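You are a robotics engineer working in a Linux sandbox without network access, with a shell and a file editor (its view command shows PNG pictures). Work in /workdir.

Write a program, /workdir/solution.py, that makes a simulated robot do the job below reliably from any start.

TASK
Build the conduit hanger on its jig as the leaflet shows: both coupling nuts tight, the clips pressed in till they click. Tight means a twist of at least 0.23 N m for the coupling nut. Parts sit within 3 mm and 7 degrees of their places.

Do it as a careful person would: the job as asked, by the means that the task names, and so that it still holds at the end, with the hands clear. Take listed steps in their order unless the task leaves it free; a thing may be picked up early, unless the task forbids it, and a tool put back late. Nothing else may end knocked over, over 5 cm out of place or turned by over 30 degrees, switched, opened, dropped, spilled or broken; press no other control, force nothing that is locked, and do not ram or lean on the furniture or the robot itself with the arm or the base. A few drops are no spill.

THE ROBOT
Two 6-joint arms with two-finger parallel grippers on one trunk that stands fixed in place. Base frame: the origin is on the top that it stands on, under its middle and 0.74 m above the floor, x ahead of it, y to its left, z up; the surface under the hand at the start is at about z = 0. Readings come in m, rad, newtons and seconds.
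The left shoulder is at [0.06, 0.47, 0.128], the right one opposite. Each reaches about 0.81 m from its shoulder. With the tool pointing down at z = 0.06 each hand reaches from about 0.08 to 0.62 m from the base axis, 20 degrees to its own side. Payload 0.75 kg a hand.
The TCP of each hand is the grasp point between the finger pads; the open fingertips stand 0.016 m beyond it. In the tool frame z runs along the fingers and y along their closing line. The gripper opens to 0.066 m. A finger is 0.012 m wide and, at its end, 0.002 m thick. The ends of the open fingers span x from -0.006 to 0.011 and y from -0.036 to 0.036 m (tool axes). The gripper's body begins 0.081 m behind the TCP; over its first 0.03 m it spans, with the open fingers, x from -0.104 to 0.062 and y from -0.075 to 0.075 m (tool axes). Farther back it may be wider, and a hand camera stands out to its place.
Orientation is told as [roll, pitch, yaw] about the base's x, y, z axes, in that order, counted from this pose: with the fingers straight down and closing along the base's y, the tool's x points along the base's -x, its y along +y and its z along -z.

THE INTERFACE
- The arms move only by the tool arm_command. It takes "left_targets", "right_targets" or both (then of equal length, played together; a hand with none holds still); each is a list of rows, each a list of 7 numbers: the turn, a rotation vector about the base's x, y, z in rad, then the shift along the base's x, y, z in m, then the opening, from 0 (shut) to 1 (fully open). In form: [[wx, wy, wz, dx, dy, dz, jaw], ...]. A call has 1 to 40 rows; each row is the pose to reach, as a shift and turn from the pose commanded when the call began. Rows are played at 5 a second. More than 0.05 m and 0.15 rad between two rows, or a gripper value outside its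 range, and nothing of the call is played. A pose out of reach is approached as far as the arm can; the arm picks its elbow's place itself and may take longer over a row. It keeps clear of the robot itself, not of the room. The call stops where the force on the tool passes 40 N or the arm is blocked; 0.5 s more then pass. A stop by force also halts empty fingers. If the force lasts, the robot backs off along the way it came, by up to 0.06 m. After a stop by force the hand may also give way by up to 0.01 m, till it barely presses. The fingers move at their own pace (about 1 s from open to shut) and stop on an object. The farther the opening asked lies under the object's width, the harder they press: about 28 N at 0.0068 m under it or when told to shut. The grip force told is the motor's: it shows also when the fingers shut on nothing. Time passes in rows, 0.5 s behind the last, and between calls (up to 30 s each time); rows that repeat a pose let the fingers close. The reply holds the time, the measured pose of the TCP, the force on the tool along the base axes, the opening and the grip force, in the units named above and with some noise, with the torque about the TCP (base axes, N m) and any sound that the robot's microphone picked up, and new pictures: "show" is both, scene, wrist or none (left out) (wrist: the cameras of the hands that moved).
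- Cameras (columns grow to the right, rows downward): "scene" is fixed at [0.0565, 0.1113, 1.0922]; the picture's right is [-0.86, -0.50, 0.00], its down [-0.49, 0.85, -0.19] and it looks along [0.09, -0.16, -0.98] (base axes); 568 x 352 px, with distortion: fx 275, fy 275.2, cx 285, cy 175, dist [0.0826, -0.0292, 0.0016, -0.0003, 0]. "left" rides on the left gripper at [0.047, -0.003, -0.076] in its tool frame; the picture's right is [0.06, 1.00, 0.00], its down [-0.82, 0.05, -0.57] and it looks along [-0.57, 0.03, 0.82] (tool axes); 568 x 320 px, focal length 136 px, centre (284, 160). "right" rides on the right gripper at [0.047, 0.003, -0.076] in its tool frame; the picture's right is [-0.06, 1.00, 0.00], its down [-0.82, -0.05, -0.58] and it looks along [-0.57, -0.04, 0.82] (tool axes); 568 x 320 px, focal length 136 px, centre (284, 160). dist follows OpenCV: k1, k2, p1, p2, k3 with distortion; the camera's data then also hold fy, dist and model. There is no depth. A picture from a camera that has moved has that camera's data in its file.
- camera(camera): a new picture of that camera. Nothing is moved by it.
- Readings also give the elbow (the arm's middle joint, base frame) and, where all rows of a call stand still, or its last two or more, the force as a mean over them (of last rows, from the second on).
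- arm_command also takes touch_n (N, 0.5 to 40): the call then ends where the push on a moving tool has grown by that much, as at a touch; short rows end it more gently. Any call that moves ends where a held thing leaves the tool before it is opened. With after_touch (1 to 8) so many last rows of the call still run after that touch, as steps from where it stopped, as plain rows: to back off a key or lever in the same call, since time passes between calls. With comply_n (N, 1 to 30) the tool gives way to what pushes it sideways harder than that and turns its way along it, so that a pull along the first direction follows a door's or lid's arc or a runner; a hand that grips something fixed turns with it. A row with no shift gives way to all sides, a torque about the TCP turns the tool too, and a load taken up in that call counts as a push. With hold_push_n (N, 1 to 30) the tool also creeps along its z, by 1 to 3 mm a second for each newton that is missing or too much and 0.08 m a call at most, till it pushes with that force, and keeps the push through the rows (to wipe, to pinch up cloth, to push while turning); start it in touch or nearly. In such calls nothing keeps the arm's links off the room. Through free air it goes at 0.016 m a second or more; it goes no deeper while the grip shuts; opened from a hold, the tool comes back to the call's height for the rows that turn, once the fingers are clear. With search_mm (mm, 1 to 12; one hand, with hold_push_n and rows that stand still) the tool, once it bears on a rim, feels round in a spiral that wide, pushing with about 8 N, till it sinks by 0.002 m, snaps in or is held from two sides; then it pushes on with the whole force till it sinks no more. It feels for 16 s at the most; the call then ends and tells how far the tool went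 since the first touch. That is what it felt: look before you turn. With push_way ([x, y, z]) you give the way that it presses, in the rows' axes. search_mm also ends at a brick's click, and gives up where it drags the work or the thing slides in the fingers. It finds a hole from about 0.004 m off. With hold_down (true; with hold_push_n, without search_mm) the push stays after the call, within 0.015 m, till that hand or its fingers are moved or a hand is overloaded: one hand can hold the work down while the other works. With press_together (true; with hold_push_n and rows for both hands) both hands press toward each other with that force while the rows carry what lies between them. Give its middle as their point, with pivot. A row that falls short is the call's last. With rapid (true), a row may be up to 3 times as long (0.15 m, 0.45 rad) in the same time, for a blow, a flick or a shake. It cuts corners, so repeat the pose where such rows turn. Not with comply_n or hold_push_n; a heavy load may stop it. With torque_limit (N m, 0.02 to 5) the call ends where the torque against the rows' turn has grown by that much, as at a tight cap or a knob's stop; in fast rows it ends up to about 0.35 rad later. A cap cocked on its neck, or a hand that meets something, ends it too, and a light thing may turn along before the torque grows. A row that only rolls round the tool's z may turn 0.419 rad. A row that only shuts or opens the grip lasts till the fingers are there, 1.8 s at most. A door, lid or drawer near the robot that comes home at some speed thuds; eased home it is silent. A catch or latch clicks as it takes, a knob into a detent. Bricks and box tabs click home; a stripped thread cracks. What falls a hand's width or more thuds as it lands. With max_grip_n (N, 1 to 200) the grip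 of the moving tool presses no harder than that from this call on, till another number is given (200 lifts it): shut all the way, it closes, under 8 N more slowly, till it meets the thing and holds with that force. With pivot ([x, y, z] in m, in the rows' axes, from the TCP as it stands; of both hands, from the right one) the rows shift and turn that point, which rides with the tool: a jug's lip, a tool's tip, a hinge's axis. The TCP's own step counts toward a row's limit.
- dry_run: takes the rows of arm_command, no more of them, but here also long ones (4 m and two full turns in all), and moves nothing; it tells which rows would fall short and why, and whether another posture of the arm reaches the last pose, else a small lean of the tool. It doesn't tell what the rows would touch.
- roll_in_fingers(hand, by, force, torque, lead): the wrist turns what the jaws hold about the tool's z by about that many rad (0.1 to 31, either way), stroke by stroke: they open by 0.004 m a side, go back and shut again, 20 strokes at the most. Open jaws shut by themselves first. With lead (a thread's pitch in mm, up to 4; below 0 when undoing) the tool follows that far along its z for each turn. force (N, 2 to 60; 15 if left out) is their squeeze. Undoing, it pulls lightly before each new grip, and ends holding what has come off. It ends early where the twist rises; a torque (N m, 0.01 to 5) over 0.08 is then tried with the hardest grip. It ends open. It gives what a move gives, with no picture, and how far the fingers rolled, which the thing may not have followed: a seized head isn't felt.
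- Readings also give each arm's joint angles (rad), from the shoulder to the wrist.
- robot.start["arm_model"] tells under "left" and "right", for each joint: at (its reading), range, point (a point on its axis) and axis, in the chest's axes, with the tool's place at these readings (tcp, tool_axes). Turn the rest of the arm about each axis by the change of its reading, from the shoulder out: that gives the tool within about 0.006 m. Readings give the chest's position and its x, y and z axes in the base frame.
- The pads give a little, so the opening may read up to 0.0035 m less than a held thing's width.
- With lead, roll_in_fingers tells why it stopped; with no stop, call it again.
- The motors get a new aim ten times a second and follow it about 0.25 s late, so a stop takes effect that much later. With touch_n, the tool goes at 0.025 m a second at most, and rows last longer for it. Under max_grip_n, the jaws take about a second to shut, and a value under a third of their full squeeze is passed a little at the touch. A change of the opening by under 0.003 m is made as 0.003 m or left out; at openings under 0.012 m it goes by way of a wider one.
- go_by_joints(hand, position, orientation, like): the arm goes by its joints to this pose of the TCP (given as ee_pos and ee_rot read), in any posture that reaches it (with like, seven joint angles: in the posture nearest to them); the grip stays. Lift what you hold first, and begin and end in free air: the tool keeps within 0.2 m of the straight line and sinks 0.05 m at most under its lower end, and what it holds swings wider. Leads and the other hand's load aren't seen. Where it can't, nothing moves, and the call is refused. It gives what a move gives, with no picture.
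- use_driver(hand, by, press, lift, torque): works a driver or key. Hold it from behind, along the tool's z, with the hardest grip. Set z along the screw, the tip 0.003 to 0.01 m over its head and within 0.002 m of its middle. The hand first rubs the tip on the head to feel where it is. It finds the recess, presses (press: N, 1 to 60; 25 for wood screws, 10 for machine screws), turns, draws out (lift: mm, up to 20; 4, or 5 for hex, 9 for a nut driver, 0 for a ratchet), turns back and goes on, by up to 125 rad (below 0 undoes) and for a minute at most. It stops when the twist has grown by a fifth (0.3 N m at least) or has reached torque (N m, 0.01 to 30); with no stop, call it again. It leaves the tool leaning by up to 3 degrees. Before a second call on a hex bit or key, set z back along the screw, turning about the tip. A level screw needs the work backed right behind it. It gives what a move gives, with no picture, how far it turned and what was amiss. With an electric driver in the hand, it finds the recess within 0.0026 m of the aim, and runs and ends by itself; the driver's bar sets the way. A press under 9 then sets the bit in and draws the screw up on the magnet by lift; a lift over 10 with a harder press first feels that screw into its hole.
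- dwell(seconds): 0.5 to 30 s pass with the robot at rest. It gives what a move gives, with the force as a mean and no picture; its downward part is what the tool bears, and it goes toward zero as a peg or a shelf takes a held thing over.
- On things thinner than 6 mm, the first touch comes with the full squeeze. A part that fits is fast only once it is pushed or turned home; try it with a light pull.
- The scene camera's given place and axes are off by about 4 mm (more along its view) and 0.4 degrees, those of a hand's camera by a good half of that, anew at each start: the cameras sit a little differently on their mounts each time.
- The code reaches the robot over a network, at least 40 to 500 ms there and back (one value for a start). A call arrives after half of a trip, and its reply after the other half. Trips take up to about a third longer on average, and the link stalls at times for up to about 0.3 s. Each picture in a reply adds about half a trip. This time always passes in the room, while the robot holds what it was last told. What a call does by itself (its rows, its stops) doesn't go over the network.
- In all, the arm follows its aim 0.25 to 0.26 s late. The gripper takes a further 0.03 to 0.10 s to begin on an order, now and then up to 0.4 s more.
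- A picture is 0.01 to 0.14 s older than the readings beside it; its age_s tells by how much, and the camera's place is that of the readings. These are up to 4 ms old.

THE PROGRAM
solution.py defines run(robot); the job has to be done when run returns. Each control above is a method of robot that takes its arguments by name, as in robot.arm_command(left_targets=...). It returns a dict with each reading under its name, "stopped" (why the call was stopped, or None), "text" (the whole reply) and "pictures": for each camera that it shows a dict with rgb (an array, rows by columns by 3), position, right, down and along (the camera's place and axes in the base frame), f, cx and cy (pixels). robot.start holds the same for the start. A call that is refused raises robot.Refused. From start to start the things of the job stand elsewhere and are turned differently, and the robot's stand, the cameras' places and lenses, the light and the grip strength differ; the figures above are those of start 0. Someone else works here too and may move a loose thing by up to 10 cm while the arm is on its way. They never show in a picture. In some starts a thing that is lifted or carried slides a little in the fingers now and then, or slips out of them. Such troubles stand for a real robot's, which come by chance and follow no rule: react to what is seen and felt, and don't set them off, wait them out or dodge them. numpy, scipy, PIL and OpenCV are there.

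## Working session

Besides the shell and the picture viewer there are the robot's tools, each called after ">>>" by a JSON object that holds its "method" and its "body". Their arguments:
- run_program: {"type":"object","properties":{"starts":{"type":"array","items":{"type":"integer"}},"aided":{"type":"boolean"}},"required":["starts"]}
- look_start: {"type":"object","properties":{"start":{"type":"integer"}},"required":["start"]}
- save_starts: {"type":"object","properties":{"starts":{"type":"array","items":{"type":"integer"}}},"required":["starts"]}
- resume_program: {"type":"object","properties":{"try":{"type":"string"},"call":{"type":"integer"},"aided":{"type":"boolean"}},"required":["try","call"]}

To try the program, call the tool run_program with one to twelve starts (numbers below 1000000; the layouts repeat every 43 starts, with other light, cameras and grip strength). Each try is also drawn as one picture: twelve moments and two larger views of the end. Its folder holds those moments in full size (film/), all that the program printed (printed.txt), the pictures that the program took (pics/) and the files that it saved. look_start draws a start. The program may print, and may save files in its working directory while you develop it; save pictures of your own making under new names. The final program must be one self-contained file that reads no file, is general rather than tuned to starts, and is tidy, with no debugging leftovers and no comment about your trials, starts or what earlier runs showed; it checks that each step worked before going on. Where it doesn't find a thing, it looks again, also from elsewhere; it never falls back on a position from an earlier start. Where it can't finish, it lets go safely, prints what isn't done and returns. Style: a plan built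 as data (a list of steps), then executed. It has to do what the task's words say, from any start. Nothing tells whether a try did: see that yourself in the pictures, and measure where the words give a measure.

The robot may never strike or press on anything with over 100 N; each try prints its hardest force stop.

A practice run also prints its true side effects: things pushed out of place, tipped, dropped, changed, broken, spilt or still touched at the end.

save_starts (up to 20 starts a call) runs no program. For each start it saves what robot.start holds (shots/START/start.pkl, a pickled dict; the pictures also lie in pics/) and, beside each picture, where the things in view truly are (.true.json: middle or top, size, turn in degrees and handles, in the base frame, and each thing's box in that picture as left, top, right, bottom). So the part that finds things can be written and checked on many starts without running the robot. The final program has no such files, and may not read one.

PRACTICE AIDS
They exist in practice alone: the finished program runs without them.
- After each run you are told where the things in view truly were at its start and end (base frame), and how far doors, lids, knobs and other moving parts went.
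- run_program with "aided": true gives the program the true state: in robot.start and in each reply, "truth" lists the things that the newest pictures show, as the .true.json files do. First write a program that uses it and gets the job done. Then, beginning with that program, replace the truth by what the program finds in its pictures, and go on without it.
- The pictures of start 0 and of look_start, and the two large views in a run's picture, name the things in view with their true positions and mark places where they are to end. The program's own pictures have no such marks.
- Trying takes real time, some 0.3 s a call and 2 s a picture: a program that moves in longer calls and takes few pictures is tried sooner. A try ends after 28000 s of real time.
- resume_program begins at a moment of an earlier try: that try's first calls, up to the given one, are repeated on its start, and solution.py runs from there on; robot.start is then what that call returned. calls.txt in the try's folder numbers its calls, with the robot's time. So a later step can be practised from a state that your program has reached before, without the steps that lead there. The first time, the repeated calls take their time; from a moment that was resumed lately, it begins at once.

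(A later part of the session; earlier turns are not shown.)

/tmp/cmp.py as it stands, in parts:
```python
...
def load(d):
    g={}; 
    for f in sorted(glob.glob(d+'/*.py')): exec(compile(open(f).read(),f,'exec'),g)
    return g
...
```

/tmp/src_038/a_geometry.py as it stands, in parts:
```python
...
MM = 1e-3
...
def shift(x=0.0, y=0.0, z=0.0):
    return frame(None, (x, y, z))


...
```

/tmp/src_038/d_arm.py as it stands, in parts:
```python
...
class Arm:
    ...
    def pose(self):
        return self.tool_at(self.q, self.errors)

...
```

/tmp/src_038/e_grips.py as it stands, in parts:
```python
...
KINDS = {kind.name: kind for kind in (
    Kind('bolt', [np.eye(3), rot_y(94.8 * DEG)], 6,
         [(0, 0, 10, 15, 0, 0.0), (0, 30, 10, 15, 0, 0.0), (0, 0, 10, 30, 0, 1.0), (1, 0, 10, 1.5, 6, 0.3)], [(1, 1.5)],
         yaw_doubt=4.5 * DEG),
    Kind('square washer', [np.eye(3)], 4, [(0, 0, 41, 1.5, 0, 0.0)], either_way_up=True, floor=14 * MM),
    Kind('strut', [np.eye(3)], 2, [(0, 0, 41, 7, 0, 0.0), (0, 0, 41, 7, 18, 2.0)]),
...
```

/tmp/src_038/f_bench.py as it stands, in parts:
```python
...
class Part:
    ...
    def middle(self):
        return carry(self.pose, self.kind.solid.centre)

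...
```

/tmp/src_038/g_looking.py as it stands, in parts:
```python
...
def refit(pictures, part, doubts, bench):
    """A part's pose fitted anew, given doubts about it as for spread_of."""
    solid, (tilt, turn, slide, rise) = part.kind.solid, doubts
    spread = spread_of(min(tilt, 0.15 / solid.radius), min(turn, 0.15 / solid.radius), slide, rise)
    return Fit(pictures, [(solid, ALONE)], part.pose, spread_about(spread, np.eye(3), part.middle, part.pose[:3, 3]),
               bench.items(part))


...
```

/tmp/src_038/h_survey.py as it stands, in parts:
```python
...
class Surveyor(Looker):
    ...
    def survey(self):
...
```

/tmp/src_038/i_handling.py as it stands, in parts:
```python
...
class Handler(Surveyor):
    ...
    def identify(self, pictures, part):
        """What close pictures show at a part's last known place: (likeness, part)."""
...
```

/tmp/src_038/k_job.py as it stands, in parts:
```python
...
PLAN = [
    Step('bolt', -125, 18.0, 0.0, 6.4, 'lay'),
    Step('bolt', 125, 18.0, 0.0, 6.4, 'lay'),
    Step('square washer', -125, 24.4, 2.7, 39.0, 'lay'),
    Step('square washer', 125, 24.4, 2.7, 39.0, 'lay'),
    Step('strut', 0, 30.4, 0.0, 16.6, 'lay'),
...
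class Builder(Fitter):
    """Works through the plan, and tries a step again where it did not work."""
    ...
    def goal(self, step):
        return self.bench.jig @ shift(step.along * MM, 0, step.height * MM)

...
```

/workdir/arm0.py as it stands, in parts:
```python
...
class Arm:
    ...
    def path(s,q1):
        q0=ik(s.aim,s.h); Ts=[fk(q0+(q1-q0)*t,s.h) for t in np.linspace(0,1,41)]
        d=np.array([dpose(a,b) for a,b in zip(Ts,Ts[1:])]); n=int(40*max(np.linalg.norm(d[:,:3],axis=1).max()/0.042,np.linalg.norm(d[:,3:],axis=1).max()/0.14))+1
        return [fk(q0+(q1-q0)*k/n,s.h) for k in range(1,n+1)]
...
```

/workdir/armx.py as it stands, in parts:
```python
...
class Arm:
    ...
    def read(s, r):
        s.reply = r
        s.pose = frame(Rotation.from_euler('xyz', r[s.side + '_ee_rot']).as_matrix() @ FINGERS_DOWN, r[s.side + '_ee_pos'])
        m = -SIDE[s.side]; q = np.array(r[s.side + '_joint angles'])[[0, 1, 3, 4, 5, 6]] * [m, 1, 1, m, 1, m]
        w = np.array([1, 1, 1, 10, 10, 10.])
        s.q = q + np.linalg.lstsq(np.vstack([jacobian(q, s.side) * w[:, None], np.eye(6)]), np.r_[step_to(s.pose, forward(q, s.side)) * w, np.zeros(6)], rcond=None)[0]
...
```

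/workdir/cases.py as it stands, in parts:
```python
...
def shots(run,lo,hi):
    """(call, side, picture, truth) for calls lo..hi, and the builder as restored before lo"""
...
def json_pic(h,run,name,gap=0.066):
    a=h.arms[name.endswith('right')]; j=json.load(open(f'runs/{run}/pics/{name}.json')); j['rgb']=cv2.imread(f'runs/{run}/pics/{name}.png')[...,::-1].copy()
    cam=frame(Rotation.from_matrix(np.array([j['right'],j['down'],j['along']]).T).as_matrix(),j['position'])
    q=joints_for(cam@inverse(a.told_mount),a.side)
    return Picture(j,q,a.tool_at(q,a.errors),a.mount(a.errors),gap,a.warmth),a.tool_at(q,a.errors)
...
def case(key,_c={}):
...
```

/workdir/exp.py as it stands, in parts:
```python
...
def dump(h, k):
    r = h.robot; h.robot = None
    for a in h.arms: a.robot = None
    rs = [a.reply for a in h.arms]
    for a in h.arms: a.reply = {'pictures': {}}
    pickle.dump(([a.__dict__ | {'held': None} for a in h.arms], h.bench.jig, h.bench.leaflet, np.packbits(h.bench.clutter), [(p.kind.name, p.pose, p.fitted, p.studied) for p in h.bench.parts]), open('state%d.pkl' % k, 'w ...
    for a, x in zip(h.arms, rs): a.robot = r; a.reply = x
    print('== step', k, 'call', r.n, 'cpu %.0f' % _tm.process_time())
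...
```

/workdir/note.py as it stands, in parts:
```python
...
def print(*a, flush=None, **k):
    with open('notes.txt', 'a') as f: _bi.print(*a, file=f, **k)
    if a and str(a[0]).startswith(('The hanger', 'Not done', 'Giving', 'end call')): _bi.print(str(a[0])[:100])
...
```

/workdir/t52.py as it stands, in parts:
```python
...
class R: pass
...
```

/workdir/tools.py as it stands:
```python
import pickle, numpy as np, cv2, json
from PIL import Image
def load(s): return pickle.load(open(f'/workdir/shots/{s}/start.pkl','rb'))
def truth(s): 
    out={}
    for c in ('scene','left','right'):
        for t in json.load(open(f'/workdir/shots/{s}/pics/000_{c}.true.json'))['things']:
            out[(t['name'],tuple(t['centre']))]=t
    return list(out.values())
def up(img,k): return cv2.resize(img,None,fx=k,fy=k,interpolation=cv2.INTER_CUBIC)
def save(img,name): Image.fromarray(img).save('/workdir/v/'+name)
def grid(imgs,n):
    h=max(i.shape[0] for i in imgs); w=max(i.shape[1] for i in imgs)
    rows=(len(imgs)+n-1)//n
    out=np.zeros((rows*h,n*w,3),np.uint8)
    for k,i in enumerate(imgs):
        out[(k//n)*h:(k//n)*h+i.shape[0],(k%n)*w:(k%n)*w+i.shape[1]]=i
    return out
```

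View /tmp/s133.png

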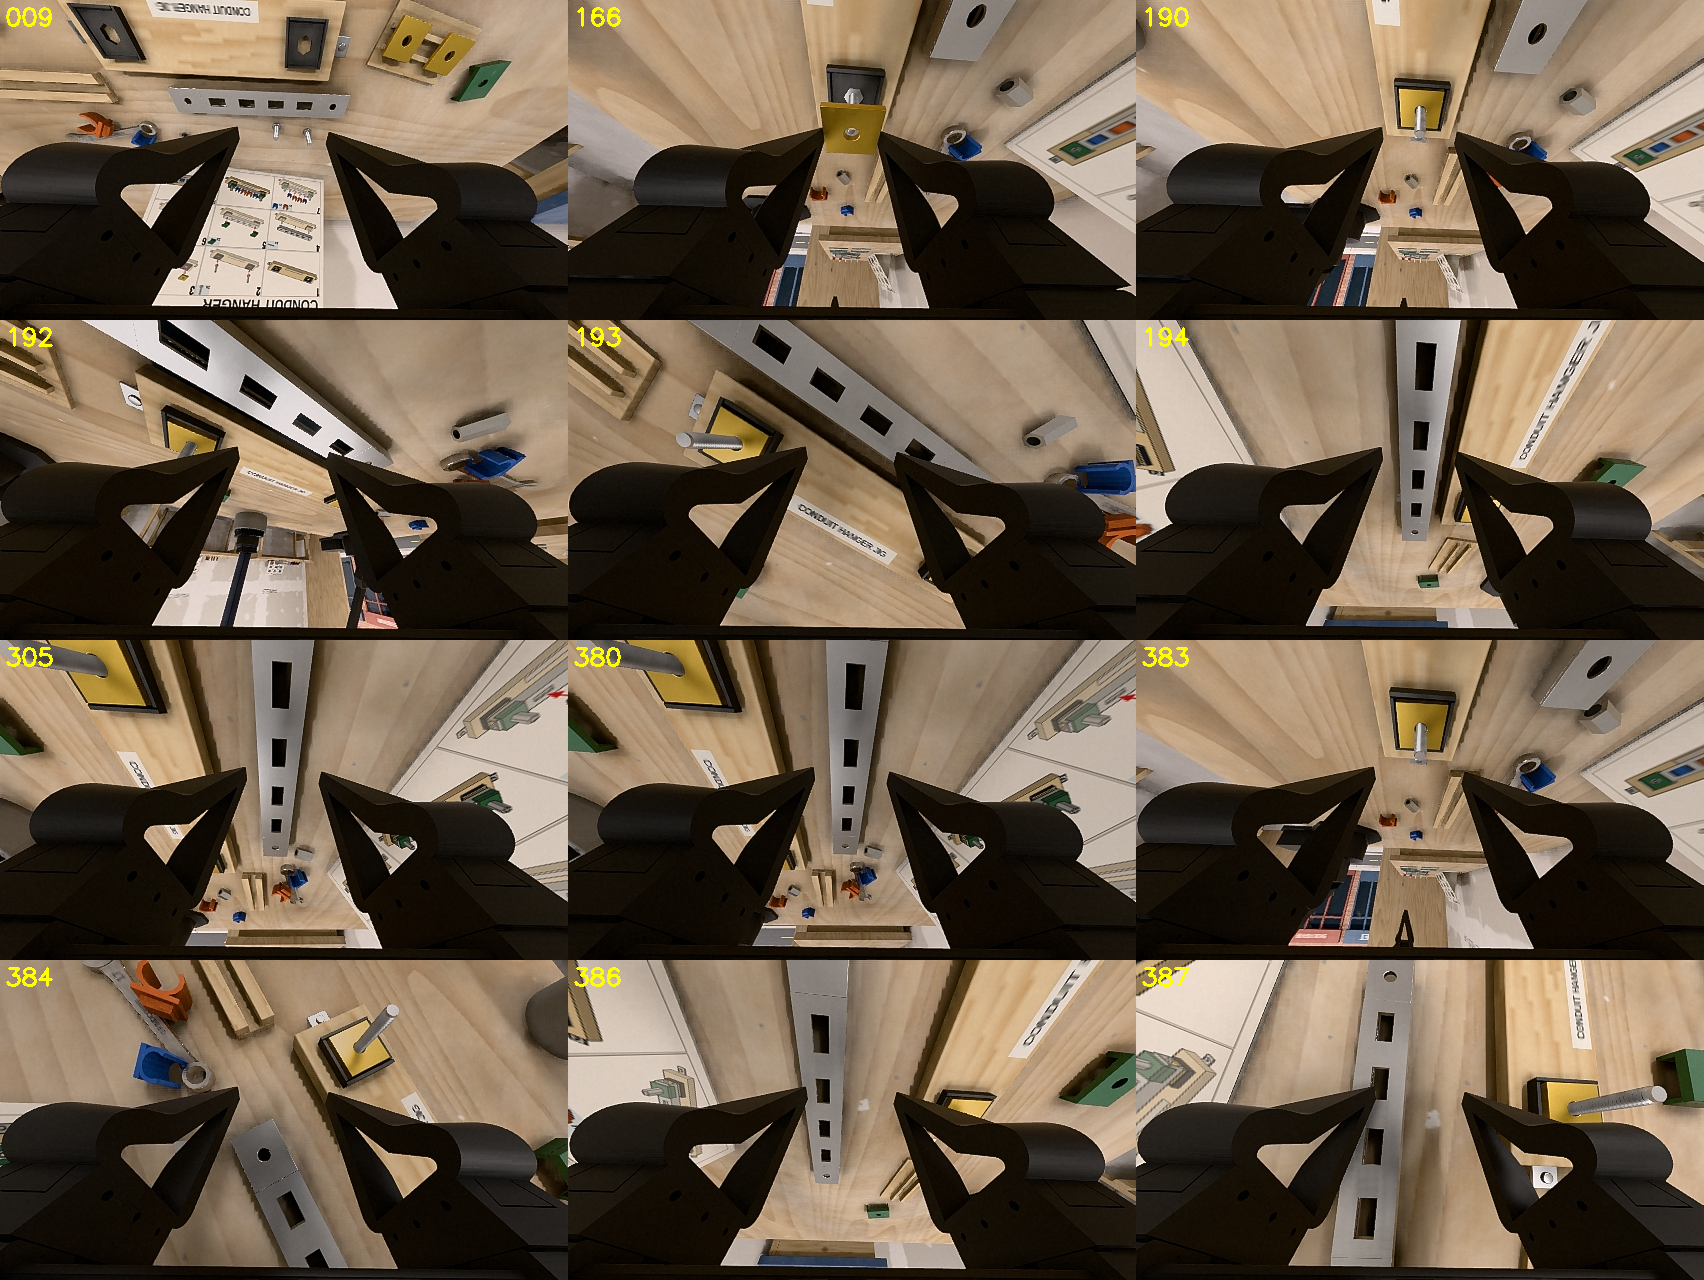

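```bash
cd /workdir; sed -n 290,582p solution.py
```

```text
                           [29, -200, -52], [0, -200, -70], [-13, -5, -71], [-22, -6, -57]]) * MM


def soft(x):
    return 1 / (1 + np.exp(-np.clip(x, -20, 20)))


INKS = {
    'green': lambda red, blue, light: soft((-red - 0.33) / 0.06) * soft((0.4 - blue) / 0.08),
    'blue': lambda red, blue, light: soft((blue - 0.55) / 0.08) * soft((-red - 0.2) / 0.08),
    'orange': lambda red, blue, light: soft((red - 0.32 + 0.05 * np.minimum(light, 0)) / 0.05),
    'yellow': lambda red, blue, light: (soft((-blue - 0.42 + 0.55 * np.minimum(light, 0.3)) / 0.07)
                                        * soft((0.24 - red) / 0.04)),
    'dark': lambda red, blue, light: (np.maximum(soft((-light - 0.4) / 0.08) * soft((blue - red - 0.1) / 0.05),
                                                 soft((-light - 1.4) / 0.15))
                                      * soft((red + 0.38) / 0.05) * soft((0.4 - red) / 0.05)),
    'metal': lambda red, blue, light: (soft((blue - red - 0.17) / 0.04) * soft((red + 0.36) / 0.05)
                                       * soft((0.5 - blue) / 0.05) * soft((light + 1) / 0.15)),
}


class Picture:
    """A hand camera's picture, with the camera's pose and a mask of what the fingers leave in view.

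    Colours are judged against the table's wood. How warm that looks to this camera is given, or else is taken from
    the picture itself, which then has to show mostly wood.
    """

    def __init__(self, shot, q, tool, mount, gap, warmth=None):
        self.rgb, self.focal, self.middle = shot['rgb'], shot['f'], np.array([shot['cx'], shot['cy']]) - 0.5
        self.size = np.array(self.rgb.shape[1::-1])
        self.q, self.pose = q, tool @ mount
        fingers = np.zeros(self.rgb.shape[:2], np.uint8)
        for way in (1, -1):
            corners = self.pixels(carry(inverse(mount), (FINGER_OUTLINE - [0, gap / 2, 0]) * [1, way, 1]))
            for patch in ([0, 1, 2, 3, 4, 9], [4, 5, 6, 7, 8, 9]):
                cv2.fillConvexPoly(fingers, cv2.convexHull(corners[patch].round().astype(np.int32)), 1)
        self.free = cv2.dilate(fingers, cv2.getStructuringElement(cv2.MORPH_ELLIPSE, (7, 7))) == 0
        colours = self.rgb[:170:2, ::2][self.free[:170:2, ::2]] + 8.0
        colours = colours[colours[:, 1] >= 0.5 * np.percentile(colours[:, 1], 80)]
        warmths = np.log(colours[:, 0] / colours[:, 2])
        self.warmth = np.median(warmths) if warmth is None else warmth
        wooden = (warmths > self.warmth - 0.15) & (warmths < self.warmth + 0.28)
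        self.wood = np.median(colours[wooden] if wooden.any() else colours, 0).astype(np.float32)
        self.inks = {}

    def pixels(self, points):
        return points[..., :2] / np.maximum(points[..., 2:], 1e-3) * self.focal + self.middle

    def project(self, world_points):
        return self.pixels(carry(inverse(self.pose), world_points))

    def rays(self, pixels):
        return np.c_[(pixels - self.middle) / self.focal, np.ones(len(pixels))]

    def covered(self, items):
        """A mask of the outlines of some posed solids."""
        mask = np.zeros(self.free.shape, np.uint8)
        for solid, pose in items:
            points = carry(inverse(self.pose) @ pose, solid.points[::3])
            pixels = self.pixels(points[points[:, 2] > 0.01])
            if len(pixels):
                cv2.fillConvexPoly(mask, cv2.convexHull(pixels.round().astype(np.int32)), 1)
        return cv2.dilate(mask, np.ones((5, 5), np.uint8)) > 0

    def without(self, items, grey=()):
        """This picture with some solids masked out; on grey ones, only what is lighter than they counts as metal."""
        rest = copy.copy(self)
        rest.free = self.free & ~self.covered(items)
        if grey:
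            ink, light = self.ink('metal').copy(), self.tints()[2]
            for mask in (self.covered([item]) for item in grey):
                shown = light[mask & rest.free & (light < -0.5)]
                if len(shown):
                    ink[mask] = ink[mask] * soft((light[mask] - np.percentile(shown, 60) - 0.25) / 0.06)
            rest.inks = {'metal': ink}
        return rest

    def shows(self, pixels, border=3):
        inside = ((pixels > border) & (pixels < self.size - 1 - border)).all(1)
        column, row = np.clip(pixels.round(), 0, self.size - 1).astype(int).T
        return inside & self.free[row, column]

    def tints(self):
        """Redness, blueness and lightness as log ratios to the table's wood."""
        logs = np.log((cv2.GaussianBlur(self.rgb.astype(np.float32), (0, 0), 0.6) + 8) / self.wood)
        return logs[..., 0] - logs[..., 1], logs[..., 2] - logs[..., 1], logs[..., 1]

    def edges(self):
        logs = np.log(cv2.GaussianBlur(self.rgb.astype(np.float32), (0, 0), 1.0) + 20)
        slopes = np.sqrt(sum(cv2.Sobel(logs, -1, *way) ** 2 for way in ((1, 0), (0, 1))).mean(2)) / 8
        return slopes * ndimage.minimum_filter(self.free, 5)

    def ink(self, name):
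        if name not in self.inks:
            self.inks[name] = (INKS[name](*self.tints()) * 255).astype(np.uint8)
        return self.inks[name]


def sampled(image, pixels):
    return cv2.remap(image, pixels.astype(np.float32), None, cv2.INTER_CUBIC,
                     borderMode=cv2.BORDER_REPLICATE).astype(np.float32)


def first_hits(items, rays):
    """Distances along camera rays to solids posed in the camera's axes."""
    first = np.full(len(rays), np.inf)
    for solid, pose in items:
        back = inverse(pose)
        first = np.minimum(first, solid.hit(back[:3, 3], rays @ back[:3, :3].T))
    return first


def gleaming(normals, to_eye, up):
    """Whether shiny faces look grey: they do where they mirror what is above, else they take the table's colour."""
    facing = (normals * to_eye).sum(1, keepdims=True)
    return (facing[:, 0] > 0) & ((2 * facing * normals - to_eye) @ up > 0)


def visible_edges(picture, item, scene, spacing=2.0):
    """Edge points of one solid in the camera's axes, their normals in the picture, and the side that has its ink."""
    solid, pose = item
    to_eye, up = inverse(pose)[:3, 3] - solid.points, (picture.pose @ pose)[2, :3]
    faces1, faces2 = (to_eye * solid.n1).sum(1) > 0, (to_eye * solid.n2).sum(1) > 0
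    points = carry(pose, solid.points)
    pixels = picture.pixels(points)
    runs = picture.pixels(points + solid.runs @ pose[:3, :3].T) - pixels
    span = np.linalg.norm(runs, axis=1)
    keep = np.nonzero(((faces1 != faces2) | (faces1 & solid.sharp)) & (points[:, 2] > 0.02)
                      & (solid.rank < span / spacing) & picture.shows(pixels))[0]
    keep = keep[first_hits(scene, points[keep]) > 1 - 0.5 * MM / np.linalg.norm(points[keep], axis=1)]
    normals = runs[keep, ::-1] * [1, -1] / span[keep, None]
    before, after = (np.isfinite(first_hits([item], picture.rays(pixels[keep] + way * normals))) for way in (-0.8, 0.8))
    left, right = (gleaming(faces[keep], to_eye[keep], up) for faces in (solid.n1, solid.n2))
    return points[keep], normals, np.where(solid.shiny[keep], 1.0 * right - left, 1.0 * before - after)


class Evidence:
    """For each visible edge point of some solids: how it moves with their pose, and the picture across it."""

    STEP = 0.5

    def __init__(self, pictures, members, pose, others, spread):
        found = []
        for picture in pictures:
            back = inverse(picture.pose)
            items = [(solid, back @ pose @ offset) for solid, offset in members]
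            scene = items + [(solid, back @ place) for solid, place in others]
            edges = [visible_edges(picture, item, scene) for item in items]
            points, normals, sides = (np.concatenate(column) for column in zip(*edges))
            if len(points) > 3:
                pull = np.c_[normals, -(normals * points[:, :2]).sum(1) / points[:, 2]] * picture.focal / points[:, 2:]
                pull = pull @ picture.pose[:3, :3].T
                slopes = np.c_[np.cross(carry(picture.pose, points) - pose[:3, 3], pull), pull]
                inks = np.concatenate([[solid.ink] * len(edge[0]) for (solid, _), edge in zip(members, edges)])
                found.append((picture, picture.pixels(points), normals, sides, inks, slopes))
        self.count = sum(len(entry[1]) for entry in found)
        if self.count:
            self.slopes = np.vstack([entry[5] for entry in found])
            self.outer = np.concatenate([entry[3] for entry in found]) != 0
            self.doubt = np.sqrt(np.percentile(((self.slopes @ spread) * self.slopes).sum(1), 90))
            self.reach = np.clip(np.ceil(2.5 * self.doubt), 2, 14)
            self.offsets = np.arange(-self.reach, self.reach + 0.1, self.STEP)
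            columns = zip(*(self.profiles(*entry[:5]) for entry in found))
            self.contrast, self.strength, self.weight = (np.concatenate(column) for column in columns)

    def profiles(self, picture, pixels, normals, sides, inks):
        offsets = np.arange(-self.reach - 1.5, self.reach + 1.6, self.STEP)
        lines = pixels[:, None] + normals[:, None] * offsets[:, None]
        along = (normals[:, ::-1] * [1, -1])[:, None]
        colours = sum(sampled(picture.rgb, lines + k * along) for k in (-1, 0, 1)) / 3
        contrast = np.linalg.norm(colours[:, 4:-2] - colours[:, 2:-4], axis=2)
        strength = contrast ** 2 / (contrast ** 2 + 18 ** 2)
        for name in set(inks):
            rows = (inks == name) & (sides != 0)
            if rows.any():
                ink = sampled(picture.ink(name), lines[rows]) / 255
                fall = (ink[:, :-6] - ink[:, 6:]) * sides[rows, None]
                strength[rows] *= np.clip(0.6 + fall, 0.3, 1) if name == 'metal' else np.clip(0.15 + fall, 0.05, 1)
        strength *= picture.shows(lines[:, 3:-3].reshape(-1, 2), 0).reshape(strength.shape)
        distance, index = cKDTree(pixels).query(pixels, 8, distance_upper_bound=3.2)
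        index = index.clip(0, len(pixels) - 1)
        apart = abs(((pixels[index] - pixels[:, None]) * normals[:, None]).sum(2))
        parallel = abs((normals[index] * normals[:, None]).sum(2)) > 0.9
        crowded = (np.isfinite(distance) & parallel & (apart > 0.5) & (apart < 2.2)).any(1)
        return contrast, strength, np.where(sides != 0, np.where(crowded, 0.5, 1.0), np.where(crowded, 0.05, 0.4))

    def search(self, home, spread, rng):
        """The step that lays most edge points on edges of the picture, by narrowing random trials."""
        stiffness, mean, cover = np.linalg.inv(spread), home, spread * 1.5
        rows = rng.permutation(self.count)[:300]
        for blur in (self.doubt / 2.5, self.doubt / 4, self.doubt / 8, 0.3, 0.2):
            gain = ndimage.gaussian_filter1d(self.strength[rows], max(blur, 0.2) / self.STEP, axis=1, mode='constant')
            gain = np.pad(gain * (self.weight[rows, None] * (1 + blur) * self.count / len(rows)), ((0, 0), (1, 1)))
            steps = mean + rng.normal(size=(700, 6)) @ np.linalg.cholesky(cover).T
            bins = ((steps @ self.slopes[rows].T + self.reach) / self.STEP + 1.5).astype(int).clip(0, gain.shape[1] - 1)
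            merit = gain[np.arange(len(rows)), bins].sum(1) - (((steps - home) @ stiffness) * (steps - home)).sum(1)
            best = steps[np.argsort(-merit)[:25]]
            mean, cover = best[:8].mean(0), np.cov(best.T) + 0.15 * cover
        return mean

    def settle(self, home, spread):
        """Least squares onto the nearest edges: the step, its information and the share of edges that agree."""
        c, rows = self.contrast, np.arange(self.count)
        peak = np.pad((c[:, 1:-1] >= c[:, :-2]) & (c[:, 1:-1] > c[:, 2:]), ((0, 0), (1, 1)))
        k = (self.strength * peak * np.exp(-0.5 * (self.offsets / 1.1) ** 2)).argmax(1).clip(1, c.shape[1] - 2)
        before, top, after = c[rows, k - 1], c[rows, k], c[rows, k + 1]
        bend = np.minimum(before - 2 * top + after, -5e-7)
        seen = self.offsets[k] + self.STEP * np.clip((before - after) / (2 * bend), -0.5, 0.5)
        trust, stiffness, step = self.strength[rows, k] * peak[rows, k], np.linalg.inv(spread), np.zeros(6)
        for width in (1.0, 0.6, 0.45, 0.45):
            agree = trust / (1 + ((seen - self.slopes @ step) / width) ** 2)
            weights = agree * self.weight / 0.7 ** 2
            information = self.slopes.T @ (self.slopes * weights[:, None])
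            step = np.linalg.solve(information + stiffness, self.slopes.T @ (weights * seen) + stiffness @ home)
        return step, information, (agree * self.weight).sum() / self.weight.sum()


class Fit:
    """The pose of a rigid group of solids that best matches the pictures, near a guess with a given spread."""

    def __init__(self, pictures, members, guess, spread, others=()):
        self.pose, self.information, self.support, self.count = guess, np.zeros((6, 6)), 0.0, 0
        rng, window = np.random.default_rng(0), spread
        for stage in range(4):
            evidence = Evidence(pictures, members, self.pose, others, window)
            if evidence.count < 8:
                self.support = 0.0
                break
            home = step_to(guess, self.pose)
            if stage < 2 and evidence.doubt > 0.7:
                step = evidence.search(home if stage == 0 else np.zeros(6), window, rng)
                window = window * min(0.5, max(0.25, 0.6 / evidence.doubt)) ** 2
            else:
                step, self.information, self.support = evidence.settle(home, spread)
                self.count, window = evidence.count, window * 1e-2
            self.pose = nudged(self.pose, step)


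def spread_of(tilt, turn, slide, rise):
    """A covariance from doubts in degrees and millimetres."""
    return np.diag(np.r_[np.array([tilt, tilt, turn]) * DEG, np.array([slide, slide, rise]) * MM] ** 2)


def spread_about(spread, axes, pivot, point):
    """A covariance given in some axes and about a pivot, as one in the base's axes about another point."""
    lever = np.kron(np.eye(2), axes)
    lever[3:, :3] = np.cross(axes.T, point - pivot).T
    return lever @ spread @ lever.T


class Patch:
    """A square of a level plane as several pictures show it in one ink, to try silhouettes against."""

    def __init__(self, pictures, ink, centre, half, cell=MM):
        self.centre, self.cell, self.half = np.asarray(centre), cell, round(half / cell)
        steps = np.arange(-self.half, self.half + 1) * cell
        places = (self.centre + np.dstack([*np.meshgrid(steps, steps), np.zeros((len(steps),) * 2)])).reshape(-1, 3)
        self.views, self.shape = [], (fft.next_fast_len(len(steps), True),) * 2
        for picture in pictures:
            pixels = picture.project(places)
            shown = picture.shows(pixels).reshape(len(steps), -1).astype(np.float32)
            if shown.mean() > 0.1:
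                inked = sampled(picture.ink(ink), pixels.reshape(*shown.shape, 2)) / 255
                self.views.append((picture.pose[:3, 3], fft.rfft2(np.array([inked * shown, shown]), self.shape)))

    def silhouette(self, eye, items, half):
        mask = np.zeros((2 * half + 1,) * 2, np.uint8)
        for solid, pose in items:
            for prism in solid.prisms:
                rays = carry(pose, np.array(prism.rings)) - eye
                hits = eye + rays * (self.centre[2] - eye[2]) / np.minimum(rays[..., 2:], -1e-3)
                low, high = (((hits - self.centre)[..., :2] / self.cell + half) * 8).round().astype(np.int32)
                faces = [low, high, *np.stack([low, high, np.roll(high, 1, 0), np.roll(low, 1, 0)], 1)]
                inked = gleaming(prism.normals @ pose[:3, :3].T, -rays.mean((0, 1)), UP) | (not prism.shiny)
                for face in itertools.compress(faces, inked):
                    cv2.fillPoly(mask, [face], 1, shift=3)
        return mask

    def match(self, members, pose, reach):
        """The level shift of solids that best covers the ink and leaves a band around them bare: (merit, pose)."""
        steps = round(reach / self.cell)
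        spectra = np.zeros((2, 2, self.shape[0], self.shape[1] // 2 + 1), np.complex64)
        for eye, images in self.views:
            inside = self.silhouette(eye, [(solid, pose @ offset) for solid, offset in members], self.half - steps)
            band = cv2.dilate(inside, np.ones((2 * max(2, round(4 * MM / self.cell)) + 1,) * 2, np.uint8)) - inside
            spectra += fft.rfft2(np.float32([inside, band]), self.shape).conj()[:, None] * images
        (ink, area), (band_ink, band_area) = fft.irfft2(spectra, self.shape)[..., :2 * steps + 1, :2 * steps + 1]
        merit = 1.3 * ink / (area + 0.3 * area.max() + 1) - band_ink / (band_area + 1)
        row, column = np.array(np.unravel_index(merit.argmax(), merit.shape)) - steps
        return merit.max(), shift(column * self.cell, row * self.cell) @ pose
```

>>> {"method": "save_starts", "body": {"starts": [133]}}

```text
shots/133: start.pkl, pics/000_scene.true.json, pics/000_right.true.json, pics/000_left.true.json
```

```bash
cd /workdir; cat t52.py | cut -c1-250; cat dev.py | cut -c1-200; ls runs | sed 's/_start.*//' | uniq -c | tail -14 | tr '\n' ' '; ls runs/0{28,29,30,31,32,35}*/log.pkl | wc -l; sed -n '/^class Kind/,/^class Relief/p' solution.py
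```

```text
from dev import *
import glob,re
exec(open('note.py').read().split('def note(')[0].replace("def print(","def _p("))
class R: pass
def state_before(run,call):
    ks=sorted(int(re.search(r'state(\d+)',f).group(1)) for f in glob.glob(f'runs/{run}/state*.pkl'))
    return max(k for k in ks if k<call)
def restored(run,call,rec):
    r=R(); r.start=rec; return _restore(r,open(f'runs/{run}/state{state_before(run,call)}.pkl','rb').read())
if __name__=='__main__':
  ims=[]
  for run,cs in [('61',[474,513]),('62',[447]),('63',[561]),('64',[508]),('49',[332]),('66',[351])]:
    run='025_start'+run; T={}
    for i,(n,k,r) in enumerate(records(run)):
        for t in r.get('truth',[]): T[t.get('id',(t['name'],round(t['centre'][0],2),round(t['centre'][1],2)))]=(i,t)
        if i in cs:
            h=restored(run,i,r); a=h.arms[1]; tool=a.pose; S=2.4
            im=np.full((560,560,3),255,np.uint8); c=tool[:2,3]
            px=lambda p:tuple(np.int32([280-(p[1]-c[1])*1e3*S,280-(p[0]-c[0])*1e3*S]))
            rel=Relief(h.bench)
            g=np.stack(np.meshgrid(np.arange(560),np.arange(560),indexing='ij'),-1); P=c+(280-g)/S/1e3
            im[h.bench.clutter[cells(P)]]=(235,235,200); im[rel.tight[cells(P)]>0]=(200,200,200)
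            for j,t in T.values():
                if j>i-12 or 'holder' in t['name'] or 'spanner' in t['name']:
                    if j>i-100:
                        pts=np.array(t['centre'][:2])+rectangle(*t['size'][:2])@rot_z(t['yaw']*DEG)[:2,:2].T
                        cv2.polylines(im,[np.array([px(p) for p in pts])],True,(0,120,0),1); cv2.putText(im,t['name'][:12]+' %d'%(t['size'][2]*1e3),px(t['centre']),0,0.4,(0,90,0),1)
            for s,Tt in h.bench.known_things():
                if s is TAB: cv2.polylines(im,[np.array([px(p) for p in carry(Tt,s.prisms[0].rings[0])])],True,(0,0,255),1)
            for p in np.vstack([carry(tool,opened(FINGERS,a.gap)[0]),carry(tool,PALM)]):
                if p[2]<0.05: cv2.circle(im,px(p),2,(255,0,0) if p[2]<0.02 else (255,150,0),-1)
            print(run,i,'tip z %.1f palm z %.1f'%(carry(tool,opened(FINGERS,a.gap)[0])[:,2].min()*1e3,carry(tool,PALM)[:,2].min()*1e3))
            cv2.putText(im,run+' '+str(i),(5,20),0,0.6,(0,0,0),1); ims.append(im)
        if i>max(cs): break
  save(grid(ims,4),'a.png'); print([t for j,t in T.values() if 'holder' in t['name'] or 'spanner' in t['name']][-3:])
import sys,glob,pickle,os
os.environ.setdefault('OMP_NUM_THREADS','1'); os.environ.setdefault('OPENBLAS_NUM_THREADS','1')
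for f in sorted(glob.glob('/workdir/src/*.py')): exec(compile(open(f).read(),f,'exec'))
from tools import save,grid,up,truth,load
np.set_printoptions(linewidth=200,suppress=True,precision=2)
def overlay(p,items,k=3,roi=None,gamma=1,others=()):
    im=cv2.resize((255*(p.rgb/255.)**gamma).astype(np.uint8),None,fx=k,fy=k,interpolation=cv2.INTER_CUBIC); b=inverse(p.pose); sc=[(s,b@T) for s,T in items]; al=[]
    for it in sc:
        pts,n,sd=visible_edges(p,it,sc+[(s,b@T) for s,T in others],1.5); al.append(p.pixels(pts))
        for u,s in zip(al[-1],sd): cv2.circle(im,tuple(np.round(((u+.5)*k-.5)*16).astype(int)),12,(255,0,0) if s else (255,0,255),-1,cv2.LINE_AA,4)
    if roi is not None and np.isscalar(roi):
        c=p.project(carry(items[0][1],items[0][0].centre)); x=int(np.clip(c[0]-roi/2,0,568-roi)); y=int(np.clip(c[1]-roi/2,0,320-roi)); roi=(x,y,x+roi,y+roi)
    if roi is not None: im=im[roi[1]*k:roi[3]*k,roi[0]*k:roi[2]*k]
    return im
def at(x,y,z,yaw): return frame(rot_z(yaw*DEG),[x,y,z])
def records(path):
    f=open(path if path.endswith('.pkl') else f'/workdir/runs/{path}/log.pkl','rb')
    while True:
        try: n,k,r=pickle.load(f)
        except EOFError: return
        for p in r['pictures'].values(): p['rgb']=cv2.imdecode(p['rgb'],1)
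        yield n,k,r
class Replay:
    class Refused(Exception): pass
    def __init__(s,path): s.it=records(path); s.start=next(s.it)[2]; s.n=0
    def __getattr__(s,name):
        def call(**k):
            try: n,k0,r=next(s.it)
            except StopIteration: raise SystemExit('log ends')
            s.n+=1; s.last=r
            if n!=name: raise SystemExit(f'replay differs at {s.n}: {n} {name}')
            if 'refused' in r: raise s.Refused(r['refused'])
            return r
        return call
def note(*a,pictures=None,looker=None,**k):
    if pictures is None and VERBOSE: print(*a,**k)
VERBOSE=True
def survey_of(run):
    L,jig,leaf=pickle.load(open(f'/workdir/runs/{run}/survey.pkl','rb')); out=[]
    for d in L:
        p=Picture.__new__(Picture); p.__dict__=dict(d,rgb=cv2.imdecode(d['rgb'],1),free=np.unpackbits(d['free']).reshape(320,568)>0,inks={}); out.append(p)
    for half in (out[:10],out[10:]):
        W=None
        for p in [half[1]]+half:
            c=p.rgb[:170:2,::2][p.free[:170:2,::2]]+8.; c=c[c[:,1]>=.5*np.percentile(c[:,1],80)]; w=np.log(c[:,0]/c[:,2]); W=np.median(w) if W is None else W
            p.wood=np.median(c[(w>W-.15)&(w<W+.28)],0).astype(np.float32)
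    return out,jig,leaf
def solid_named(n): return POCKET if n=='pocket' else SOLIDS[n]
class Fits:
    def __init__(s,run): s.f,s.p=pickle.load(open(f'/workdir/runs/{run}/fits.pkl','rb')); s.c={}
    def pic(s,i,pose=None):
        if i not in s.c:
            d=s.p[i]; s.c[i]=Picture({**d['shot'],'rgb':cv2.imdecode(d['shot']['rgb'],1)},d['q'],d['tool'],d['mount'],d['gap'],d.get('warmth'))
        p=copy.copy(s.c[i])
        if pose is not None: p.pose=pose
        return p
    def sel(s,caller,name=None,lo=0,hi=1e9): return [f for f in s.f if caller in f['stack'] and (name is None or f['members'][0][0]==name) and lo<=f['call']<=hi]
    def args(s,f): return [s.pic(*x) for x in f['pics']],[(solid_named(n),T) for n,T in f['members']],f['guess'],f['spread'],[(solid_named(n),T) for n,T in f['others']]
    def show(s,f,k=4,roi=110,pose=None,which=0,plain=False):
        ps,m,g,sp,o=s.args(f); pose=f['pose'] if pose is None else pose
        if plain: 
            p=ps[which]; c=p.project(carry(pose@m[0][1],m[0][0].centre)); x=int(np.clip(c[0]-roi/2,0,568-roi)); y=int(np.clip(c[1]-roi/2,0,320-roi))
            return cv2.resize(p.rgb[y:y+roi,x:x+roi],None,fx=k,fy=k,interpolation=cv2.INTER_CUBIC)
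        im=np.ascontiguousarray(overlay(ps[which],[(a,pose@b) for a,b in m],k,roi,others=o)); cv2.putText(im,'%d %.2f'%(f['call'],f['support']),(3,14),0,0.5,(255,255,0),1); return im
     12 025       1 026      12 027      12 028      12 029      12 030       1 031      12 032       2 033       1 034       8 035       1 036       1 037      12 038 57
class Kind:
    """A sort of part: how it can rest on a level top, which turns leave it the same, and how it can be gripped.

    A pinch is (index of the rest, turn of the closing line in degrees, then in mm: width, height of the fingertips,
    offset from the part's middle, and last a cost). Each gives a grip at every pitch of the hand. Skewed pinches
    hold the part less surely; they only serve to fetch it out of a tight corner.
    """

    def __init__(self, name, rests, turns, pinches, fetching=(), either_way_up=False, threaded=False, floor=0.0,
                 yaw_doubt=0.2 * DEG):
        self.name, self.solid = name, SOLIDS[name]
        self.threaded, self.floor, self.yaw_doubt = threaded, floor, yaw_doubt
        self.rests = [self.resting(turn) for turn in rests]
        flips = [np.eye(3), rot_x(np.pi)] if either_way_up else [np.eye(3)]
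        middle = shift(*self.solid.centre)
        self.twins = np.array([middle @ frame(turn @ flip) @ inverse(middle)
                               for turn in turns_about_z(turns) for flip in flips])
        skewed = [(rest, turn, self.extent(rest, turn), low, offset, 3.0 + 0.6 * abs(offset))
                  for rest, low in fetching for turn in range(15, 180, 15) for offset in (0, -5, 5)]
        grips = [(inverse(self.rests[rest]) @ frame(rot_z(turn * DEG)) @ self.grip(low * MM, offset * MM, pitch, yaw),
                  width * MM, cost, rest if index >= len(pinches) else -1)
                 for index, (rest, turn, width, low, offset, cost) in enumerate(pinches + skewed) if width < 59
                 for pitch in PITCHES for yaw in (0, np.pi)]
        if threaded:
            grips.append((tool_pose(UP * NUT_GRIP, np.pi / 2), 17 * MM, 0.0, -1))
        self.grips, self.widths, self.costs, self.only_rest = (np.array(column) for column in zip(*grips))
        self.finishing = (-self.grips[:, 2, 2] > np.cos(46 * DEG)) & (self.only_rest < 0)
        if threaded:
            self.finishing[:-1] = False
        self.reach = np.linalg.norm(self.solid.corners[:, :2], axis=1).max()
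        self.long = self.reach > 0.1
        self.skin = self.solid.points[self.solid.rank < 150 / len(self.solid.points)]

    def resting(self, turn):
        place = -turn @ self.solid.centre
        return frame(turn, [place[0], place[1], -(self.solid.corners @ turn.T)[:, 2].min()])

    def tilts(self, pose):
        """By how much a pose is tilted from each of the rests."""
        return np.arccos([((pose @ self.twins)[:, 2, :3] @ rest[2, :3]).max().clip(-1, 1) for rest in self.rests])

    def extent(self, rest, turn):
        return 2 * abs(carry(frame(rot_z(-turn * DEG)) @ self.rests[rest], self.solid.corners)[:, 1]).max() / MM

    @staticmethod
    def grip(low, offset, pitch, yaw):
        """The tool's pose with the lower corner of its fingertips at this height, closing along y."""
        turn = tool_pose([0, 0, 0], yaw, pitch)
        corner = PAD_MIDDLE - PAD_HALF * np.clip(pitch / (30 * DEG), -1, 1)
        lowest = carry(turn, [[PAD_MIDDLE + way * PAD_HALF, 0, TIP] for way in (1, -1)])[:, 2].min()
        return shift(offset - carry(turn, [corner, 0, TIP])[0], 0, low - lowest) @ turn


def clip_kind(name, radius):
    middle = radius + 10.7
    offset = middle - SOLIDS[name].centre[2] / MM
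    rests = [np.eye(3), rot_y(np.pi / 2) @ rot_z(np.pi / 2), rot_y(np.pi / 2), rot_x(np.pi), rot_x(55 * DEG)]
    return Kind(name, rests, 2,
                [(0, 0, 22, 9.7, 0, 0.0), (0, 90, 2 * radius, middle - 7, 0, 0.3), (1, 0, 2 * radius, 4, offset, 0.0),
                 (1, 0, 2 * radius, 11, offset, 0.5), (2, 0, 22, 8, -6, 0.3), (3, 90, 2 * radius, 3, 0, 0.3)],
                [(1, 6)])


KINDS = {kind.name: kind for kind in (
    Kind('bolt', [np.eye(3), rot_y(94.8 * DEG)], 6,
         [(0, 0, 10, 15, 0, 0.0), (0, 30, 10, 15, 0, 0.0), (0, 0, 10, 30, 0, 1.0), (1, 0, 10, 1.5, 6, 0.3)], [(1, 1.5)],
         yaw_doubt=4.5 * DEG),
    Kind('square washer', [np.eye(3)], 4, [(0, 0, 41, 1.5, 0, 0.0)], either_way_up=True, floor=14 * MM),
    Kind('strut', [np.eye(3)], 2, [(0, 0, 41, 7, 0, 0.0), (0, 0, 41, 7, 18, 2.0)]),
    Kind('saddle washer', [np.eye(3), rot_y(np.pi / 2), rot_x(np.pi), rot_x(np.pi / 2)], 2,
         [(0, 0, 52, 5, 0, 0.0), (0, 90, 40, 11.8, 0, 0.3), (1, 0, 52, 18, 0, 0.3), (2, 0, 52, 2, 0, 0.3),
          (3, 90, 40, 36, 0, 0.5)], [(0, 5)]),
    Kind('coupling nut', [np.eye(3), rot_y(np.pi / 2)], 6, [(0, 90, 17, 14, 0, 0.0), (1, 0, 19.6, 2, 0, 0.0)], [(1, 2)],
         either_way_up=True, threaded=True),
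    clip_kind('small clip', 15.5), clip_kind('large clip', 19))}
STOCK = {name: 1 if name == 'strut' else 2 for name in KINDS}


# ---------------------------------------------------------------- what stands on the table

CELL, MAP_CORNER, MAP_SHAPE = 2 * MM, np.array([-0.3, -0.85]), (600, 850)
PLACES = (np.moveaxis(np.indices(MAP_SHAPE), 0, -1) * CELL + MAP_CORNER).astype(np.float32)
CLUTTER_HEIGHT = 15 * MM


def cells(points):
    index = ((points[..., :2] - MAP_CORNER) / CELL + 0.5).astype(int)
    return index[..., 0].clip(0, MAP_SHAPE[0] - 1), index[..., 1].clip(0, MAP_SHAPE[1] - 1)


def widened(image, radius):
    size = 2 * round(radius / CELL) + 1
    return cv2.dilate(image, cv2.getStructuringElement(cv2.MORPH_ELLIPSE, (size, size)))


def footprint(points):
    """A map of the points' convex hull."""
    mask = np.zeros(MAP_SHAPE, np.uint8)
    cv2.fillConvexPoly(mask, cv2.convexHull(np.stack(cells(points)[::-1], 1).astype(np.int32)), 1)
    return mask > 0


def rooms(points, *maps):
    """The least height of each set of points over each height map."""
    index = np.ravel_multi_index(cells(points), MAP_SHAPE)
    return np.array([(points[..., 2] - heights.take(index)).min(-1) for heights in maps])


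class Part:
    def __init__(self, kind, pose):
        self.kind, self.pose, self.fitted, self.studied, self.support, self.tries = kind, pose, False, False, 1.0, 0

    @property
    def middle(self):
        return carry(self.pose, self.kind.solid.centre)

    @property
    def bottom(self):
        return carry(self.pose, self.kind.solid.corners)[:, 2].min()

    @property
    def item(self):
        return self.kind.solid, self.pose

    @property
    def askew(self):
        return self.kind.tilts(self.pose).min() > 8 * DEG

    @property
    def ground(self):
        """A map of what the part covers."""
        return footprint(carry(self.pose, self.kind.solid.corners))

    def lies_on(self, other):
        return other.ground[cells(self.middle)] and self.middle[2] > other.middle[2]

    def rest_at(self, pose):
        """Take a fitted pose, but not one that reaches into the table."""
        self.pose = pose
        self.pose = shift(z=max(0.0, -self.bottom)) @ pose


class Relief:
```

```bash
cd /workdir; cat > t96.py <<'EOF'
from cases import *
import dev
run='038_start133'
r=R(); r.start=pickle.load(open('shots/133/start.pkl','rb'))
h=Builder(r)
names=[os.path.basename(f)[:-4] for f in sorted(glob.glob(f'runs/{run}/pics/*.png'))]
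L=[n for n in names if n.endswith('left') and 0<int(n[:3])<=57]; Rr=[n for n in names if n.endswith('right') and 0<int(n[:3])<=57]
P=lambda n,gap=0.066:json_pic(h,run,n,gap)[0]
h.sweep=lambda arm,moved:[P(n) for n in (L if arm.side=='left' else Rr)[:10]]
h.close_views=lambda arm:(P(n) for n in (L if arm.side=='left' else Rr)[10:])
for a in h.arms: a.anchor=lambda:None
h.survey()
strut=next(p for p in h.bench.parts if p.kind.name=='strut'); print('survey',strut.middle*1e3)
h.bench.parts=[p for p in h.bench.parts if p.kind.name not in('bolt','square washer','strut')]
for s in PLAN[:4]: p=Part(KINDS[s.part],h.goal(s)); p.fitted=True; h.bench.parts.append(p)
pics=[P('192_left'),P('193_left')]
def strip(b): return dict(b.__dict__,parts=[dict(p.__dict__,kind=p.kind.name) for p in b.parts])
C=pickle.load(open('/tmp/cases.pkl','rb')); C['st133']=(strip(h.bench),[p.__dict__ for p in pics+[P('194_left',0.055)]],[strut.pose]); pickle.dump(C,open('/tmp/cases.pkl','wb'))
l,f=h.identify(pics,strut); print(l,f.middle*1e3)
for d in (-50,0,50):
    fit=refit(pics,Part(f.kind,f.pose@shift(d*MM)),(0.3,3,1,1.5),h.bench); print(d,Part(f.kind,fit.pose).middle*1e3,fit.support,fit.count)
EOF
time python t96.py 2>&1 | tail -32 | cut -c1-200
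```

```text
0.56/4 0.65/6 0.62/4 0.68/8 0.61/2 0.60/6 0.52/11 0.55/10 0.60/5 leaflet 0.38 [646 54]
0.67/6 0.73/7 0.63/1 0.62/1 0.52/3 0.69/1 0.73/0 0.57/1 0.58/1 0.63/1 0.70/3 0.71/4 0.61/1 0.62/2 0.70/2 0.54/0 0.63/2 0.72/2 0.70/1 0.76/3 0.69/0 0.53 0.67 0.62 0.60 0.62 0.66 0.58 0.68 0.56 0.69 0.6
calibration [0.4 0.5 0.2 0.6 0.8 0.9 0.8 1.0 0.9 0.9 0.8 1.3 0.3 0.5 0.4 0.7 0.5 1.1 1.1 1.9 0.4 0.3 0.6 0.6] [280 49] [-7.1 0.9 -2.4 18 -1.1 16] [-3.2 1.4 -0.6 13 29 35]
leaflet 0.38 [644 54]
 spot strut 1.22 0.00 [361 111 11]
 spot strut 0.53 0.00 [48 -670 11]
 spot strut 0.47 0.00 [294 -668 13]
 spot saddle washer 1.28 0.00 [125 131 7.9]
 spot saddle washer 1.39 0.00 [315 469 7.9]
 spot square washer 1.32 0.00 [283 382 17]
 spot square washer 1.36 0.00 [270 311 17]
 spot small clip 1.08 0.00 [452 -146 11]
 spot small clip 1.14 0.00 [286 -426 11]
 spot large clip 1.14 0.00 [213 -326 11]
 spot large clip 0.89 0.00 [420 -216 12]
 spot coupling nut 1.09 0.00 [451 -65 9.1]
 spot coupling nut 1.31 0.00 [270 -249 8.5]
 spot bolt 1.20 0.00 [413 136 24]
 spot coupling nut 0.79 0.30 [423 -153 8.7]
 spot bolt 1.21 0.00 [424 202 24]
 spot coupling nut 0.69 0.30 [446 -242 8.2]
 spot coupling nut 0.45 0.30 [245 -652 8.9]
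 spot bolt 0.40 0.30 [171 -651 7.3]
 spot coupling nut 0.34 0.00 [102 243 8.5]
holder 0.26 [350 -250]
spanner 0.42 [444 -218]
survey [361 111 11]
 study strut rest 0 1.06 [47 47 47] [-0.3 3.5 -0.1 -0.1 0.8 0.0] [361 135 11] [-0.2 23 -0.0]
1.0560388614185423 [361 135 11]
-50 [361 84 11] 0.4867042203693154 1163
0 [361 135 11] 0.46617633974046363 1218
50 [360 186 11] 0.4607604083641001 1113
real	0m54.407s
user	0m54.779s
sys	0m2.210s
```

```bash
cd /workdir; cat > t97.py <<'EOF'
from cases import *
def strip(b): return dict(b.__dict__,parts=[dict(p.__dict__,kind=p.kind.name) for p in b.parts])
def one(run):
    notes=open(f'runs/{run}/notes.txt').read(); out={}
    ms=[int(m.group(1)) for m in re.finditer(r'== step 4 strut call (\d+).*\n(?: spot.*\n)* study strut',notes)]
    ms=[int(m.group(1)) for m in re.finditer(r'== step 4 strut call (\d+).*\n study strut',notes)]
    if not ms: return out
    c=ms[0]
    try: h,o=shots(run,c+1,c+6)
    except Exception as e: print(run,e); return out
    T=[t for *_,T in o[:2] for t in T if 'strut' in t['name']]
    if T and len(o)>=2: out[run]=(strip(h.bench),[p.__dict__ for _,_,p,_ in o[:2]],T[-1:])
    return out
if __name__=='__main__':
    import multiprocessing as mp
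    runs=[f.split('/')[1] for f in sorted(glob.glob('runs/02[89]*/log.pkl')+glob.glob('runs/03[025]*/log.pkl'))]
    C={}
    with mp.Pool(2) as P:
        for o in P.imap(one,runs): C.update(o)
    print(len(C)); pickle.dump(C,open('/tmp/struts.pkl','wb'))
EOF
time python t97.py 2>&1 | tail -5
cat > t98.py <<'EOF'
from cases import *
h,ps,T=case('st133'); k=KINDS['strut']; pose=T[0]
for d in range(-78,79,6):
    fit=refit(ps[:2],Part(k,pose@shift(d*MM)),(0.3,3,1.5,1.5),h.bench); print(d,'%.1f %.3f %d %.0f'%(Part(k,fit.pose).middle[1]*1e3,fit.support,fit.count,fit.information[4,4]**.5))
EOF
time python t98.py
```

```text
54
-78 34.7 0.476 972 6449
-72 35.2 0.472 975 5873
-66 44.1 0.497 1025 5457
-60 53.2 0.543 1067 6852
-54 61.3 0.630 1120 14774
-48 61.3 0.632 1118 14786
-42 61.3 0.633 1119 14933
-36 70.4 0.518 1161 5508
-30 84.5 0.483 1168 6628
-24 84.5 0.491 1171 6617
-18 88.7 0.486 1165 6424
-12 100.2 0.541 1222 3755
-6 111.1 0.639 1263 16472
0 111.2 0.633 1259 16027
6 111.2 0.638 1265 15922
12 121.4 0.504 1250 4773
18 128.1 0.466 1242 4985
24 134.6 0.461 1215 6893
30 138.5 0.465 1208 8199
36 146.5 0.490 1197 3853
42 153.9 0.526 1197 3725
48 161.1 0.624 1205 16166
54 161.2 0.621 1204 15902
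60 169.9 0.510 1184 5679
66 175.5 0.476 1172 4608
72 183.3 0.443 1137 7013
78 188.7 0.459 1101 8426
real	0m34.610s
user	0m46.272s
sys	0m13.242s

real	0m5.779s
user	0m5.468s
sys	0m0.252s
```

```bash
cd /workdir; cat > t99.py <<'EOF'
from cases import *
import dev, multiprocessing as mp
dev.VERBOSE=False; globals()['note']=lambda *a,**k:None
C=pickle.load(open('/tmp/struts.pkl','rb'))
A=pickle.load(open('/tmp/cases.pkl','rb')); b,ps,T=A['st133']
C['st133']=(dict(b,parts=b['parts']+[dict(Part(KINDS['strut'],T[0]).__dict__,kind='strut')]),ps[:2],[{'centre':[.361,.1115,.011]}]); del A
def one(key):
    out=[]
    for d in eval(sys.argv[1]):
        h,ps,T=case(key,C); part=next(p for p in h.bench.parts if p.kind.name=='strut'); h.bench.parts.remove(part)
        part.pose=part.pose@shift(d*MM)
        l,f=h.identify(ps,part); e=(f.middle-T[0]['centre'])@f.pose[:3,:3]*1e3
        out.append('%5.1f %4.1f %.2f'%(e[0],e[1],l))
    return key,out
with mp.Pool(2) as P:
    R_=P.map(one,list(C),1)
for k,o in R_:
    if any(abs(float(x.split()[0]))>2.5 for x in o): print(k,o)
print(len(R_),'cases; min likeness',min(float(x.split()[2]) for k,o in R_ for x in o))
EOF
time python t99.py "[0]"
```

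```text
st133 [' 23.1  0.4 1.06']
55 cases; min likeness 0.95
real	0m44.400s
user	1m22.174s
sys	0m0.965s
```

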